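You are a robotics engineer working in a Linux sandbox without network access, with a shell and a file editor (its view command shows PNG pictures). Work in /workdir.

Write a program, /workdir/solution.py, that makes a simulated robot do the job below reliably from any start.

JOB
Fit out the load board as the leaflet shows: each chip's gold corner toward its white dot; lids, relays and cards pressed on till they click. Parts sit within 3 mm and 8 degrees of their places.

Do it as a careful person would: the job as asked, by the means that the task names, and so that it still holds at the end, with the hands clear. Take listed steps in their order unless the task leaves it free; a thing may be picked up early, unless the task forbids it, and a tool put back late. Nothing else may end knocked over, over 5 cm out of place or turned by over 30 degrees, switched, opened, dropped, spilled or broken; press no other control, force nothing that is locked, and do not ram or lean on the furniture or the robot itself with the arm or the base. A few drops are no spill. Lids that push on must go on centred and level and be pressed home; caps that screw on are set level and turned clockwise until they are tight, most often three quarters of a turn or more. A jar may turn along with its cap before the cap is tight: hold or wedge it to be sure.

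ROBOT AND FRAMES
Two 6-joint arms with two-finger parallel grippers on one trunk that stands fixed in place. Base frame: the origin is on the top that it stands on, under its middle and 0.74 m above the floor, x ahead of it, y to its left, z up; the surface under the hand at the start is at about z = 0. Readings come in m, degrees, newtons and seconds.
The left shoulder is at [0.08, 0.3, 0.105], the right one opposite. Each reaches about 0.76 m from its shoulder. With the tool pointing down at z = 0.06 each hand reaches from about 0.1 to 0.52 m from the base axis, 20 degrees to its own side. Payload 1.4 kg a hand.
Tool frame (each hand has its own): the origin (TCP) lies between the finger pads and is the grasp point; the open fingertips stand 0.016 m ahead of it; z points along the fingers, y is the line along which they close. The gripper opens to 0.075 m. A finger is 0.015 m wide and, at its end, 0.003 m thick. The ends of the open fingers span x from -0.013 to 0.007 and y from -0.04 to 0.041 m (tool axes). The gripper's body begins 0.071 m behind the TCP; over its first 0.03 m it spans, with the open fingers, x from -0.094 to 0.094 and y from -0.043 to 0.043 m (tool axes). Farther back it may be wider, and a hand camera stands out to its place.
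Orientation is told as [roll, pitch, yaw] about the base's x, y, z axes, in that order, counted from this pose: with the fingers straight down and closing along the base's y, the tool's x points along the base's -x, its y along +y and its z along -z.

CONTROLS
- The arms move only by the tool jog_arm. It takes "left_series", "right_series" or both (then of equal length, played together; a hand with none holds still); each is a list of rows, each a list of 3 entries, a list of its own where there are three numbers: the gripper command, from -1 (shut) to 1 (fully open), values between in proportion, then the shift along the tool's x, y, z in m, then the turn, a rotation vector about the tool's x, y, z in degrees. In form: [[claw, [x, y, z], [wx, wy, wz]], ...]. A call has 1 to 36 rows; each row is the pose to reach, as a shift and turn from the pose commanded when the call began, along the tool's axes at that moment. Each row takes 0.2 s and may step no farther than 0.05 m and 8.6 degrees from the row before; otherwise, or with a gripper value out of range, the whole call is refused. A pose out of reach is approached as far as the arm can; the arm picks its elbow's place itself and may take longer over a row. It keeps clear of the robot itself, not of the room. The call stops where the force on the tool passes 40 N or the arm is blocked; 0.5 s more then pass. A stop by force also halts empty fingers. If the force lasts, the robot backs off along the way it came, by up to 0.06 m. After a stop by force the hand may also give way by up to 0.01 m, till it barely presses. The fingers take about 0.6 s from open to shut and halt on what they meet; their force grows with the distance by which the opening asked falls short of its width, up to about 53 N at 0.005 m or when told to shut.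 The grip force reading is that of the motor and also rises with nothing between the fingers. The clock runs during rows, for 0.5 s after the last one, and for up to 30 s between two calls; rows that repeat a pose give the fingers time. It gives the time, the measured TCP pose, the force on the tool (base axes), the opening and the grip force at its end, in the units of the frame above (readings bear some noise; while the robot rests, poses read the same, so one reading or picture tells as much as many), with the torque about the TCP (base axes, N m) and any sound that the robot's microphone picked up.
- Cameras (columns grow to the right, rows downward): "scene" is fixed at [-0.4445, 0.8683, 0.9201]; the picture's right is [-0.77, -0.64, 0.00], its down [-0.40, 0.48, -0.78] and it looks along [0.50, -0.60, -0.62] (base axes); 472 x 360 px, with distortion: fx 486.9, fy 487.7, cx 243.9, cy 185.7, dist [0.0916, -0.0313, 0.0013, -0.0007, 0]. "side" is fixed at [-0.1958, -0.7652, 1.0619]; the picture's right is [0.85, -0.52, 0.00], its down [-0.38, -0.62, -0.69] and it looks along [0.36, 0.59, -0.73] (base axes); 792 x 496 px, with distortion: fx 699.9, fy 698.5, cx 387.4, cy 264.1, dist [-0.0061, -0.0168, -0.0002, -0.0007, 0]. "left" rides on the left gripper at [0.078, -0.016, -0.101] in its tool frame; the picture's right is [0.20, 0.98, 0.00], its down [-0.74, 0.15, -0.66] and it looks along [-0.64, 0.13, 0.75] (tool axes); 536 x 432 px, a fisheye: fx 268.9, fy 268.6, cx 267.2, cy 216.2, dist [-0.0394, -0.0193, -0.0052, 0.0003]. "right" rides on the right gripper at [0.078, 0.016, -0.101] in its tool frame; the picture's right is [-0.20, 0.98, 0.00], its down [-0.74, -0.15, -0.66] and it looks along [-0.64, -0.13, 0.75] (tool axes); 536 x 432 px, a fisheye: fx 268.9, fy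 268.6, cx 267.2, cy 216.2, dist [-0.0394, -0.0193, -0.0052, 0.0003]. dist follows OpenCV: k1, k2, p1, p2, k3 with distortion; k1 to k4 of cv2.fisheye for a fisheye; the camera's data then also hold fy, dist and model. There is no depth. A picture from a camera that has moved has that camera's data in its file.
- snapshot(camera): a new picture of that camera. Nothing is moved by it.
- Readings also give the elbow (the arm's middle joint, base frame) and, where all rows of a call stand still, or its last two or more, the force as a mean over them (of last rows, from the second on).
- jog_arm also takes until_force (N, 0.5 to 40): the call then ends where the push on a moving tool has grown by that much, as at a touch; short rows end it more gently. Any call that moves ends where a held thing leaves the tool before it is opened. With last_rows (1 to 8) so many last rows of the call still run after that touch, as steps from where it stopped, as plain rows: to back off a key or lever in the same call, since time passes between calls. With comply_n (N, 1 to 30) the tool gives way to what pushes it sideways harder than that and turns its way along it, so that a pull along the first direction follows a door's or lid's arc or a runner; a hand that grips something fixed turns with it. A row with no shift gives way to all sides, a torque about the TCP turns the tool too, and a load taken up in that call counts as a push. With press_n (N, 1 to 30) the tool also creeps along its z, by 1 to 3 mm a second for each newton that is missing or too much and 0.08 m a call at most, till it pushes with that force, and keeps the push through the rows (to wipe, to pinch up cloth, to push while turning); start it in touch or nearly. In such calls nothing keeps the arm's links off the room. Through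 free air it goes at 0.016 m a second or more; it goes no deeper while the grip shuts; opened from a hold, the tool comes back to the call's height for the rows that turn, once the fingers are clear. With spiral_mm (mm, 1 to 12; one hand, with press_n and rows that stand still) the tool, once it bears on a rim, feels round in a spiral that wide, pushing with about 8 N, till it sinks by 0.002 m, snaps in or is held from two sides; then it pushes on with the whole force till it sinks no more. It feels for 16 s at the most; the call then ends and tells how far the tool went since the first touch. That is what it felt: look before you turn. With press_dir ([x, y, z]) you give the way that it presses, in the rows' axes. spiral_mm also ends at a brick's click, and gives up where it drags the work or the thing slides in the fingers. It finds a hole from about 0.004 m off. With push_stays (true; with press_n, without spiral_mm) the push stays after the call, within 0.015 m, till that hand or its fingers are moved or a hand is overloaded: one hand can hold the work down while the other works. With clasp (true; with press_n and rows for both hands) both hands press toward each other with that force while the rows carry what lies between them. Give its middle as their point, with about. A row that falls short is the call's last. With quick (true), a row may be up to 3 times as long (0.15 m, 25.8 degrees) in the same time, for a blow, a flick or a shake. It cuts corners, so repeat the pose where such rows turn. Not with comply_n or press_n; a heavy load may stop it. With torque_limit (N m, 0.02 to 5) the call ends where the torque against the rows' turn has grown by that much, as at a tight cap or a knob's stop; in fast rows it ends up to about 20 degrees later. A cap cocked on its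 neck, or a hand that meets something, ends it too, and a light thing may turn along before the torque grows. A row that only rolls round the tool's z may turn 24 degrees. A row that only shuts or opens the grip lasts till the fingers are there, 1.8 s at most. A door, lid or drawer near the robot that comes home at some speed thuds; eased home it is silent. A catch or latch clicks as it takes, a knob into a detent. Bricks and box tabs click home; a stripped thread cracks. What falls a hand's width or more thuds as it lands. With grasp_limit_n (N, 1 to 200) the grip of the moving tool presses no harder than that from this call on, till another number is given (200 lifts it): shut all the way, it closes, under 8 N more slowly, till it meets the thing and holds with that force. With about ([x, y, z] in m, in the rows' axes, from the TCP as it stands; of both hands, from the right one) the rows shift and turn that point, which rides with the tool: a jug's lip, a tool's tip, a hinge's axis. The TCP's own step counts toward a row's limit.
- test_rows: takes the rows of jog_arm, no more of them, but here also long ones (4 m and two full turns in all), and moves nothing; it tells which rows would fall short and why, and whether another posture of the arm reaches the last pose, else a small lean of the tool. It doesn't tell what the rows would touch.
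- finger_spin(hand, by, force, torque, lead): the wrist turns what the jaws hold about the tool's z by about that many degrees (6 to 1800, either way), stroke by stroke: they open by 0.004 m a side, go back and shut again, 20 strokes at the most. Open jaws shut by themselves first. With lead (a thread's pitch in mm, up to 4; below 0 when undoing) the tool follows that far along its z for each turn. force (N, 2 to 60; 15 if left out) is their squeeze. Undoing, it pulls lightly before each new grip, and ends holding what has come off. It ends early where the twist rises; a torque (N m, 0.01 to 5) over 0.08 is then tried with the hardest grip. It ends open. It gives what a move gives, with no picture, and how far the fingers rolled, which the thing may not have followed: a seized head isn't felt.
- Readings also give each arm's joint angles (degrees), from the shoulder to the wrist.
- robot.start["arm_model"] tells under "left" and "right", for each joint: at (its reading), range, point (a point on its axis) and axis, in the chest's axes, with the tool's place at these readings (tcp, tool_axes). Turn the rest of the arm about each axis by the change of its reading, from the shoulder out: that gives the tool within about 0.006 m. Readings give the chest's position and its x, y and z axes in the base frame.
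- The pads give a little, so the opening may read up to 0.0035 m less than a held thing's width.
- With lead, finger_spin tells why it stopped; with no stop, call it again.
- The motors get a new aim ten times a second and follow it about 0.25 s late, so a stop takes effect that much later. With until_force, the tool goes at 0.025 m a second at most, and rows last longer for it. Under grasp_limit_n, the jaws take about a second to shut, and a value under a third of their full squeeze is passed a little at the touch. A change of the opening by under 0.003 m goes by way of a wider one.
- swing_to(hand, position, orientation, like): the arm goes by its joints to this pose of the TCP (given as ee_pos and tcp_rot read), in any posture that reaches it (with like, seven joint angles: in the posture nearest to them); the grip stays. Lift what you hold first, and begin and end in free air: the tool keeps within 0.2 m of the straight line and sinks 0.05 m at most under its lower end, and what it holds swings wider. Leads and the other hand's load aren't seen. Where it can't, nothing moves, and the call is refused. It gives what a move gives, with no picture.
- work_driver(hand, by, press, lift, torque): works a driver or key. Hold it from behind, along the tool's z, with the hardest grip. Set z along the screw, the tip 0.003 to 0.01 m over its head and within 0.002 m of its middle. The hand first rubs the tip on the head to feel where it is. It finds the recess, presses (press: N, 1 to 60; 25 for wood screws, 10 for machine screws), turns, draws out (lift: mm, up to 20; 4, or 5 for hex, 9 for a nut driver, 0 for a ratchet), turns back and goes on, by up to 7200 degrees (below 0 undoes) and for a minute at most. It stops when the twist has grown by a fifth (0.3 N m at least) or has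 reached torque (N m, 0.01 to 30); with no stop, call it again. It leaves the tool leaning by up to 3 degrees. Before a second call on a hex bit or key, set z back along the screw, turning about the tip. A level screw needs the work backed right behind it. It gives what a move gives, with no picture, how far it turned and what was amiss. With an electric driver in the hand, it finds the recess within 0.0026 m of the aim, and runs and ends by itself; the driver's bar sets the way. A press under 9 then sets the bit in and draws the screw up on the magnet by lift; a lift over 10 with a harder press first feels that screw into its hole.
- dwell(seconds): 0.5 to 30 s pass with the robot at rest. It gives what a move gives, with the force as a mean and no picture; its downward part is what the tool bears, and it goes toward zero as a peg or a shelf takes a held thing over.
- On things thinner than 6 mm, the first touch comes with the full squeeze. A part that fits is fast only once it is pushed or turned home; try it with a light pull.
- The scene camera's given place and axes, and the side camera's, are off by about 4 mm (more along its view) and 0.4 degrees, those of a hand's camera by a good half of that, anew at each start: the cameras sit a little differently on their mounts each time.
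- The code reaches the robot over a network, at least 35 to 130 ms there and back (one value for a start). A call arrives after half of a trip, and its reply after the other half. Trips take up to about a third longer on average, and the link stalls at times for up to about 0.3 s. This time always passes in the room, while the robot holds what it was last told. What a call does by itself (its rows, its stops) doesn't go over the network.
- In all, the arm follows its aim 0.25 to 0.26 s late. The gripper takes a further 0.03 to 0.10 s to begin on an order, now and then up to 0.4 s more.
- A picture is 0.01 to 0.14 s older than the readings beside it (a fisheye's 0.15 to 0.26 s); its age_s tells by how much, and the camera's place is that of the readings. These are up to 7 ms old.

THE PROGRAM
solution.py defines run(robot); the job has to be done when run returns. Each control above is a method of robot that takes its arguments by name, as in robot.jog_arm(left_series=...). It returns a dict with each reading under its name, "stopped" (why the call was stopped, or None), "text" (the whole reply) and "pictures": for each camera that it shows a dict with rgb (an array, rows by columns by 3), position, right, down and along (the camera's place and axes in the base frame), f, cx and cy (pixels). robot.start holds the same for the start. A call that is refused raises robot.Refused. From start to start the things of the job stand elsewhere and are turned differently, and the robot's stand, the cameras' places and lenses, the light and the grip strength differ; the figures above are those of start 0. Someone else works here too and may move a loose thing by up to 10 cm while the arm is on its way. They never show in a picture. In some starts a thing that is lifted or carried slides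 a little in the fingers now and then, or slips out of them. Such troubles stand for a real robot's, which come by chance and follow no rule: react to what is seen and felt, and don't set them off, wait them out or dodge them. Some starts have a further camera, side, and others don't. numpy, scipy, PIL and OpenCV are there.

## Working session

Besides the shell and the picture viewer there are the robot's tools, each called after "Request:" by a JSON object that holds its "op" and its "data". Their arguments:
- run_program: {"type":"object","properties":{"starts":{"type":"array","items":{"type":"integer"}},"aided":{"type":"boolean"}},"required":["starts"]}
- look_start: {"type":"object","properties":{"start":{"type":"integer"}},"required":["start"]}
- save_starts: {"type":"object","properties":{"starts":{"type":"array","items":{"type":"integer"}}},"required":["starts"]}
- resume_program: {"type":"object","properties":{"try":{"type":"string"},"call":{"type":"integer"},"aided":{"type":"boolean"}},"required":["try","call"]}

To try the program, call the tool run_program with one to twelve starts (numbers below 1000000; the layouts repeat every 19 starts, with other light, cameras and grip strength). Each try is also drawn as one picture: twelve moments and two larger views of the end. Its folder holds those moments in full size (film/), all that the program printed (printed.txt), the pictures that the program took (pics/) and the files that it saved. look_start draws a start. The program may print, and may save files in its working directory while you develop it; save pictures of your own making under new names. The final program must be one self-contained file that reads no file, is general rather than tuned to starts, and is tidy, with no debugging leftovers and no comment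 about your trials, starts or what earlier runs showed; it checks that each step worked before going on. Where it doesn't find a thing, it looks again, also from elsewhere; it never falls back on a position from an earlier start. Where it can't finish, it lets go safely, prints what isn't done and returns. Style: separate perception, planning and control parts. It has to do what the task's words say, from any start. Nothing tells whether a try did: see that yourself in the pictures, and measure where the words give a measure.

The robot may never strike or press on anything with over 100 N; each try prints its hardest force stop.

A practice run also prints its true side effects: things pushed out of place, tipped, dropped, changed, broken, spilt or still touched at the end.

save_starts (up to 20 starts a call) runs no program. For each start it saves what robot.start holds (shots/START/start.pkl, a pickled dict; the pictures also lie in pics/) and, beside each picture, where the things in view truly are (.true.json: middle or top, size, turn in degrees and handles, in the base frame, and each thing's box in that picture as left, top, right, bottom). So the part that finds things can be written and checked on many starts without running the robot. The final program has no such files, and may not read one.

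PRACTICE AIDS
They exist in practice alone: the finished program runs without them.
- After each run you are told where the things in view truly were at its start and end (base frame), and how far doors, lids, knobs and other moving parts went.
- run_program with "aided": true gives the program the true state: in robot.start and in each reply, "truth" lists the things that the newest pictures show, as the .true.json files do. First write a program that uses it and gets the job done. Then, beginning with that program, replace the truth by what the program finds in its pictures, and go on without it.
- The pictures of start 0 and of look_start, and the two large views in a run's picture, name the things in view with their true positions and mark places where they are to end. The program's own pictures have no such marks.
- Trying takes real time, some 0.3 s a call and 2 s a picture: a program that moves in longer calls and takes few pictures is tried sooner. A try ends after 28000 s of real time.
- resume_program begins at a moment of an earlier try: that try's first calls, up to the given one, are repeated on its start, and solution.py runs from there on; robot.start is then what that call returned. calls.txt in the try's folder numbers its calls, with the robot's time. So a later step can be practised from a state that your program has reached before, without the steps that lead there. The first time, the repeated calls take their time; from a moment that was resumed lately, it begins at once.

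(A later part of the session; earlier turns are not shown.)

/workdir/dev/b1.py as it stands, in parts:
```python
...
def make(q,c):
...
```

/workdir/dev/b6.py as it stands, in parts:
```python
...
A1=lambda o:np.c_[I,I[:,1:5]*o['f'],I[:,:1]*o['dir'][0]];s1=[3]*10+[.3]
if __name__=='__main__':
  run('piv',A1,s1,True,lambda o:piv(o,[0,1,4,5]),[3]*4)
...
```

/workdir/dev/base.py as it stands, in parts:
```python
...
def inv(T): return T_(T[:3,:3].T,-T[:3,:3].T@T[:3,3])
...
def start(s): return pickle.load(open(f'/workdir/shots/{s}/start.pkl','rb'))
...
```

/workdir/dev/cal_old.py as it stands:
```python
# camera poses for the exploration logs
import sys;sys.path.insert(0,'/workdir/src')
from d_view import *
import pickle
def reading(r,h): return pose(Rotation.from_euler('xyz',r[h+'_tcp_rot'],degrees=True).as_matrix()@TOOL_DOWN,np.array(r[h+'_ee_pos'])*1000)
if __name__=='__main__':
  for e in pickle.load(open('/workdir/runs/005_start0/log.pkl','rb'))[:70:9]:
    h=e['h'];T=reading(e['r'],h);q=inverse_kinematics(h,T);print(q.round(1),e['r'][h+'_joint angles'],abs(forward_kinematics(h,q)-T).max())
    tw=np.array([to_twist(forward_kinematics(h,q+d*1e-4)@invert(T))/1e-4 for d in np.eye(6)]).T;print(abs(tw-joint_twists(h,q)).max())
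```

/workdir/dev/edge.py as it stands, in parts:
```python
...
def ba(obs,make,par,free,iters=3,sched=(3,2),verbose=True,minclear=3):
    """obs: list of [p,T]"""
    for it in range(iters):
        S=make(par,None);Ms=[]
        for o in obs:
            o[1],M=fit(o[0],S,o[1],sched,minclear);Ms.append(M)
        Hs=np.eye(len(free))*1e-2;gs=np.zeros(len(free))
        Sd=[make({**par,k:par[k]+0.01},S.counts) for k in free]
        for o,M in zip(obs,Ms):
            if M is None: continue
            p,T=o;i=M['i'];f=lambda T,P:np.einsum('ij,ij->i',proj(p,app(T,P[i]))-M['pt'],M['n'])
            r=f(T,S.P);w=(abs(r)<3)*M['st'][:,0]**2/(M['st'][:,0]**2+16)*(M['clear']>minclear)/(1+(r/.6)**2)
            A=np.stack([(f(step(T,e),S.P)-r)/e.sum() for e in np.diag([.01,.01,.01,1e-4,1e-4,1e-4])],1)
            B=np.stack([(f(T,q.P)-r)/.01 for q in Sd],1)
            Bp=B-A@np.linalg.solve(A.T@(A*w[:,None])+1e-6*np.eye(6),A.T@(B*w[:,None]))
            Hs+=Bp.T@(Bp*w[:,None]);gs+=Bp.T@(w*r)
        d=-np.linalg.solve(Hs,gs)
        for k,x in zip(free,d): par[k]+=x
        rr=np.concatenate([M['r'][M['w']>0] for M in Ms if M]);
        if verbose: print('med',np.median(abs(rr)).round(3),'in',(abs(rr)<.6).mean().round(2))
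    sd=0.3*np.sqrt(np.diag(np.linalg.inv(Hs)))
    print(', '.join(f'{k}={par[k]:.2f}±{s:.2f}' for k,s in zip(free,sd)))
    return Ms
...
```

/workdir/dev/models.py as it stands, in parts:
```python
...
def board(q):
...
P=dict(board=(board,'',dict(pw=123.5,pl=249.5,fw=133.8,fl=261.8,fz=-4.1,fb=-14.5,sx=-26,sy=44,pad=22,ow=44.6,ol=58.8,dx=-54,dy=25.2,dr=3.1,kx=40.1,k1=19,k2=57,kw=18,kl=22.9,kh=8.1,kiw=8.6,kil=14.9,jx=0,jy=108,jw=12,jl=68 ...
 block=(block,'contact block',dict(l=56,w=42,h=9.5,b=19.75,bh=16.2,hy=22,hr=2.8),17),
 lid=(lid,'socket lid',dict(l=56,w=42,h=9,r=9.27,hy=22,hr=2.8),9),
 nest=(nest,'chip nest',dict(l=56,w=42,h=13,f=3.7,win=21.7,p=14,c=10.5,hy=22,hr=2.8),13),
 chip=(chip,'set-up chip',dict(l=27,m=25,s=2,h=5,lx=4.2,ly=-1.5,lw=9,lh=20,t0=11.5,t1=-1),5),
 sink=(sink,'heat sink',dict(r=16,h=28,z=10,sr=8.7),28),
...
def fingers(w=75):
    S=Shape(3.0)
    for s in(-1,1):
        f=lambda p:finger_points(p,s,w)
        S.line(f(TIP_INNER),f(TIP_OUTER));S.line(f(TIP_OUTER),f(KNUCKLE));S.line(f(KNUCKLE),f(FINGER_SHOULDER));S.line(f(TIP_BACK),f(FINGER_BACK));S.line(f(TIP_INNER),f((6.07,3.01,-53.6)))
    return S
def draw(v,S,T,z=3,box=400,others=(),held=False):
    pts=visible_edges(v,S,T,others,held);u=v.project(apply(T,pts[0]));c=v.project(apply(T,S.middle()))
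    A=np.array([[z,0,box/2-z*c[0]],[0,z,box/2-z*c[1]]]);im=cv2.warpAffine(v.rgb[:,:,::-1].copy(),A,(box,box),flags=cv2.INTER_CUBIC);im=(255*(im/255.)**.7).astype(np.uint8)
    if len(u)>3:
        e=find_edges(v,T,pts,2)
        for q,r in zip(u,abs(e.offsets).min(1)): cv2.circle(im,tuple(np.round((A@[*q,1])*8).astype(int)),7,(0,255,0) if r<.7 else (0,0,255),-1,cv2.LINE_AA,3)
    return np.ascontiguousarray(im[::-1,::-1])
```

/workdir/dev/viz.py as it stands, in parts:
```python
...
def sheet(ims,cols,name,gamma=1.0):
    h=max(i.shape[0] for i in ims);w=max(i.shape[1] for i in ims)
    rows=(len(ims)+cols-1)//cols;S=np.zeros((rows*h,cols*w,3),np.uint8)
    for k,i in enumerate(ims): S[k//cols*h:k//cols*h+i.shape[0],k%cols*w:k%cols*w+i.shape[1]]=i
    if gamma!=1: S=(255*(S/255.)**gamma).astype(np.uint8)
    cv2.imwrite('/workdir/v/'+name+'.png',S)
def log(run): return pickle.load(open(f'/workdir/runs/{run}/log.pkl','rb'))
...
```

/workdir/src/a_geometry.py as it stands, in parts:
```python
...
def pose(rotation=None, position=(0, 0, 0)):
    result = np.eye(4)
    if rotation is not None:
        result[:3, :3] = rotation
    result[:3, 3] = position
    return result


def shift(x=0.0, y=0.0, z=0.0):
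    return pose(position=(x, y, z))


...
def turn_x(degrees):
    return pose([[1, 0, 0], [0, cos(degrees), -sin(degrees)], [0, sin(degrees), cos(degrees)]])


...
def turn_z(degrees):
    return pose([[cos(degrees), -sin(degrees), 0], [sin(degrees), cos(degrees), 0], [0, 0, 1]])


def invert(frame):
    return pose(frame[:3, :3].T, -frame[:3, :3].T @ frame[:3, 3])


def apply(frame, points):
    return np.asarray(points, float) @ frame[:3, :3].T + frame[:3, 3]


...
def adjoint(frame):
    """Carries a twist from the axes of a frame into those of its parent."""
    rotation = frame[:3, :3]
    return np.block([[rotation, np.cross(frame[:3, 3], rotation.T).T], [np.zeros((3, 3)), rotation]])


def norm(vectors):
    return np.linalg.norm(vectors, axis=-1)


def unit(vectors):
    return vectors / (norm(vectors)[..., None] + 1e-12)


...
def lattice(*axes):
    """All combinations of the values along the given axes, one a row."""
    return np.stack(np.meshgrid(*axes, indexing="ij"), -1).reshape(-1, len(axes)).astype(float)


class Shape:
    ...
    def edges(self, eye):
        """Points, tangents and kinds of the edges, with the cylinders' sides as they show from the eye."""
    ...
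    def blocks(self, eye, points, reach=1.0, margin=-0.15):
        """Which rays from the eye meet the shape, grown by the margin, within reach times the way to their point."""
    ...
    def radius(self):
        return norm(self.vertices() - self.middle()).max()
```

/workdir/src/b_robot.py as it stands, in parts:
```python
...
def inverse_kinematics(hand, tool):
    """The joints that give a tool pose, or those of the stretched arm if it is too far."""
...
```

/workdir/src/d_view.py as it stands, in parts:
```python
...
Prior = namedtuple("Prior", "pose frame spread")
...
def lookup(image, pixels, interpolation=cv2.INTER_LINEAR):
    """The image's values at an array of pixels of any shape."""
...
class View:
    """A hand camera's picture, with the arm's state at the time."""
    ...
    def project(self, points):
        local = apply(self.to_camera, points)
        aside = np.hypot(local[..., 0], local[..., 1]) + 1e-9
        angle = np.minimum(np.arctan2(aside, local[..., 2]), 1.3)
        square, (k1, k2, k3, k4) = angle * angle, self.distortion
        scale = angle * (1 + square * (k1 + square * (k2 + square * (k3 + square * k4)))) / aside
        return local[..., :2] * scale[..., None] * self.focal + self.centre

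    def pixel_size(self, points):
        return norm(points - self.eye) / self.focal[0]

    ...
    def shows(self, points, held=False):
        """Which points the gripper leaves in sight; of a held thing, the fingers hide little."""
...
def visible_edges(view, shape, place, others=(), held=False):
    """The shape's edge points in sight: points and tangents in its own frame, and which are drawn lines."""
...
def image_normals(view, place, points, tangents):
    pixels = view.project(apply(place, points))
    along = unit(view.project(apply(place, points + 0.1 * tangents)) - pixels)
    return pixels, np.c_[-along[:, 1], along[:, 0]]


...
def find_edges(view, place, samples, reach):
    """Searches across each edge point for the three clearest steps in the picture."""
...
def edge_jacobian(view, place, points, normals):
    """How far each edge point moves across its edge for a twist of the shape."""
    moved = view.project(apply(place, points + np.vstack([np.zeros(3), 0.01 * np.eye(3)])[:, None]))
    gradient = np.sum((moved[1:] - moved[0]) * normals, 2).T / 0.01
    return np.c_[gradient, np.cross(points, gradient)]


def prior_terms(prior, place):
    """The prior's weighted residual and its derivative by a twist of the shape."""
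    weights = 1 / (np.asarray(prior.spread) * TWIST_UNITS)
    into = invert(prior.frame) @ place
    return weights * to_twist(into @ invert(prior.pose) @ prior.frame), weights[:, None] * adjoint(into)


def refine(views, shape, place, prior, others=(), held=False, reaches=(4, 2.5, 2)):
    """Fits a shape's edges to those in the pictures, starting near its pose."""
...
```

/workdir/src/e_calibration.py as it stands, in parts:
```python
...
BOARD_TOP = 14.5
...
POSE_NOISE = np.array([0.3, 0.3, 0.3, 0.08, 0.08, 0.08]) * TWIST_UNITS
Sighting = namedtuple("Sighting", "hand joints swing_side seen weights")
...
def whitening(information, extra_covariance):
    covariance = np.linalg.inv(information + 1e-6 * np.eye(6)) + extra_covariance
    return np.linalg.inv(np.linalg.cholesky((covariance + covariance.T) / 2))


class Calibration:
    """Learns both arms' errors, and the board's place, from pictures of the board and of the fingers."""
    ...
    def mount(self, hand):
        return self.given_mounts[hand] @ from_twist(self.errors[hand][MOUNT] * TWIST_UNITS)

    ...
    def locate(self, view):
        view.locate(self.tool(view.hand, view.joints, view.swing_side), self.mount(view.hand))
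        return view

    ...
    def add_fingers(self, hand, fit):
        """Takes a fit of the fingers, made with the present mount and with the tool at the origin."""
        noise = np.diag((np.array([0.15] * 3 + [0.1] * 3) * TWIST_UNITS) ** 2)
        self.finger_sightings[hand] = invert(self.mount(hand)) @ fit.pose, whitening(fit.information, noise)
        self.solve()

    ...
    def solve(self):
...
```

```bash
cd /workdir/dev; cat > c2.py <<'E'
from models import *
from e_calibration import *
np.set_printoptions(precision=2,suppress=True,linewidth=190,floatmode='fixed')
OUT=pickle.load(open('views.pkl','rb'));D={};TT={}
g=lattice(np.arange(40,500,12),np.arange(-500,500,12),[0])
for s,(cal,views) in OUT.items():
    off=cal.board[:3,3]-[290,{0:70,1:-30,7:76,11:-30,13:-80,18:-30}[s]+4,14.5]
    for v in views:
        ok=v.shows(g)&(norm(g-v.eye)<600)
        if ok.sum()<100: continue
        c=lookup(v.rgb,v.project(g[ok])).astype(float)+4;r=np.log(c[:,2]/c[:,0]);k=(r>.2)&(r<.8)&(c[:,2]>c[:,1])&(c[:,2]>70)
        if k.sum()<50: continue
        tb=np.median(c[k],0);TT.setdefault((s,v.hand),[]).append(tb);gain=np.array([100,126,155])/tb
        D.setdefault('table',[]).append(c[k][::8]*gain)
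        pts=[(t['name'],np.array(t['centre'])*1000+off,t) for t in v.truth or []]
        for n,p,t in pts:
            if t['tilt'] not in(0,82) or norm(p-v.eye)>350: continue
            R=turn_z(t['yaw'])[:3,:3]
            o={'contact block':[(18,12,1),(-18,-12,1),(0,0,8),(18,-12,1)],'chip nest':[(21,12,6),(-21,-12,6)],'socket lid':[(17,12,4),(-17,-12,4)],'heat sink':[(0,0,14),(0,0,2)],'parts holder':[(0,-45,2),(40,0,2)],'set-up chip':[(6,-6,2)]}.get(n,[(0,0,12),(0,0,4)] if 'relay' in n else [(0,0,2)])
            X=p+np.array(o)@R.T;X=X[v.shows(X)]
            if len(X): D.setdefault(n,[]).append((lookup(v.rgb,v.project(X))+4.)*gain)
        X=apply(cal.board,lattice([-55,10,20,55],[-90,-78,0,78,90],[0]));X=X[v.shows(X)&(norm(X-v.eye)<400)]
        if len(X): D.setdefault('green',[]).append((lookup(v.rgb,v.project(X))+4.)*gain)
for k,t in TT.items(): t=np.array(t);print(k,np.median(t,0),t.std(0),np.log(t[:,2]/t[:,0]).std().round(3))
for n,c in D.items():
    c=np.vstack(c).astype(np.float32);h=cv2.cvtColor(c[None]/155,cv2.COLOR_RGB2HSV)[0];h[:,0]=(h[:,0]+60)%360-60
    a=np.log(c[:,2]/c[:,0]);b=np.log(c[:,1]**2/c[:,0]/c[:,2])
    print(n[:14].ljust(14),len(c),*[np.percentile(x,[5,25,50,75,95]) for x in(h[:,0].round(),h[:,1],h[:,2],a,b)])
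E
OMP_NUM_THREADS=1 python c2.py | sed 's/\.00 / /g'
```

```text
(0, 'left') [ 85 112.50 139.00] [ 6.51  8.31 10.95] 0.036
(0, 'right') [ 92 120 150.00] [4.94 6.33 8.22] 0.019
(1, 'left') [110 146 176.00] [ 8.56 11.33 13.05] 0.01
(1, 'right') [102 132 155.00] [6.63 8.61 9.40] 0.011
(7, 'left') [108 130 149.25] [6.05 7.36 8.43] 0.004
(7, 'right') [107 136 160.50] [5.25 6.77 7.79] 0.005
(11, 'left') [ 98 120 137.00] [6.13 7.27 8.10] 0.008
(11, 'right') [100 129.50 154.00] [6.23 7.75 8.69] 0.01
(13, 'left') [110 138 159.00] [6.34 7.91 9.07] 0.005
(13, 'right') [107 130 150.00] [6.07 7.43 8.30] 0.005
(18, 'left') [101 126 152.00] [4.69 5.82 6.87] 0.007
(18, 'right') [ 91 117 140.50] [5.99 7.60 8.81] 0.006
table          48714 [210 211 212 213 216.00] [0.29 0.34 0.35 0.36 0.39] [0.70 0.92 1 1.06 1.15] [0.34 0.42 0.44 0.45 0.49] [-0.03  0  0.02  0.03  0.05]
contact block  1002 [30 32 33 37 41.00] [0.19 0.22 0.24 0.29 0.37] [0.87 0.99 1.06 1.11 1.18] [-0.46 -0.34 -0.27 -0.25 -0.21] [0.01 0.03 0.05 0.11 0.20]
heat sink      584 [212 220 230 239 249.00] [0.04 0.06 0.07 0.12 0.25] [0.55 0.84 0.96 1.06 1.24] [0.04 0.06 0.07 0.13 0.29] [-0.08 -0.06 -0.05 -0.04 -0.00]
socket lid     429 [218 229 236 242 252.60] [0.07 0.08 0.09 0.10 0.15] [0.28 0.32 0.34 0.38 0.45] [0.06 0.08 0.09 0.11 0.17] [-0.13 -0.10 -0.08 -0.06 -0.03]
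orange relay   869 [20 22 23 24 25.00] [0.59 0.67 0.72 0.76 0.78] [0.57 0.75 1.13 1.25 1.36] [-1.53 -1.42 -1.28 -1.12 -0.88] [-0.10 -0.01  0.10  0.19  0.28]
white relay    130 [209 216 232 252.75 270.55] [0.02 0.03 0.04 0.10 0.16] [0.66 0.91 1.28 1.36 1.45] [0.01 0.02 0.04 0.11 0.18] [-0.06 -0.04 -0.03 -0.01  0.01]
green          7592 [148 151 152 154 161.00] [0.24 0.36 0.41 0.46 0.56] [0.45 0.52 0.57 0.62 0.72] [0.18 0.26 0.31 0.37 0.53] [0.35 0.63 0.74 0.85 1.11]
set-up chip    197 [215 226 234 242 260.00] [0.04 0.08 0.09 0.11 0.15] [0.27 0.30 0.32 0.36 0.54] [0.02 0.07 0.09 0.11 0.15] [-0.12 -0.09 -0.07 -0.05 -0.02]
yellow plug-in 141 [44 45 46 47 48.00] [0.55 0.61 0.68 0.71 0.73] [0.89 1.04 1.13 1.23 1.34] [-1.32 -1.25 -1.14 -0.95 -0.79] [0.49 0.63 0.78 0.89 0.97]
load board     2 [155.80 159 163 167 170.20] [0.18 0.22 0.27 0.32 0.36] [0.68 0.68 0.69 0.69 0.69] [0.17 0.20 0.23 0.26 0.28] [0.24 0.32 0.43 0.53 0.61]
chip nest      301 [220 221 221 222 223.00] [0.53 0.59 0.63 0.66 0.67] [0.87 1 1.05 1.10 1.17] [0.75 0.90 1 1.07 1.11] [-0.20 -0.17 -0.14 -0.12 -0.09]
parts holder   2 [220.25 221.25 222.50 223.75 224.75] [0.16 0.16 0.16 0.17 0.17] [0.80 0.84 0.88 0.92 0.96] [0.18 0.18 0.18 0.18 0.18] [-0.08 -0.08 -0.07 -0.06 -0.06]
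red plug-in ca 33 [-5.80 -3 -2 -1  0.00] [0.45 0.60 0.62 0.65 0.67] [0.61 0.81 0.91 0.96 1.04] [-1.08 -1 -0.93 -0.88 -0.53] [-1.13 -1.08 -1.02 -0.96 -0.66]
```

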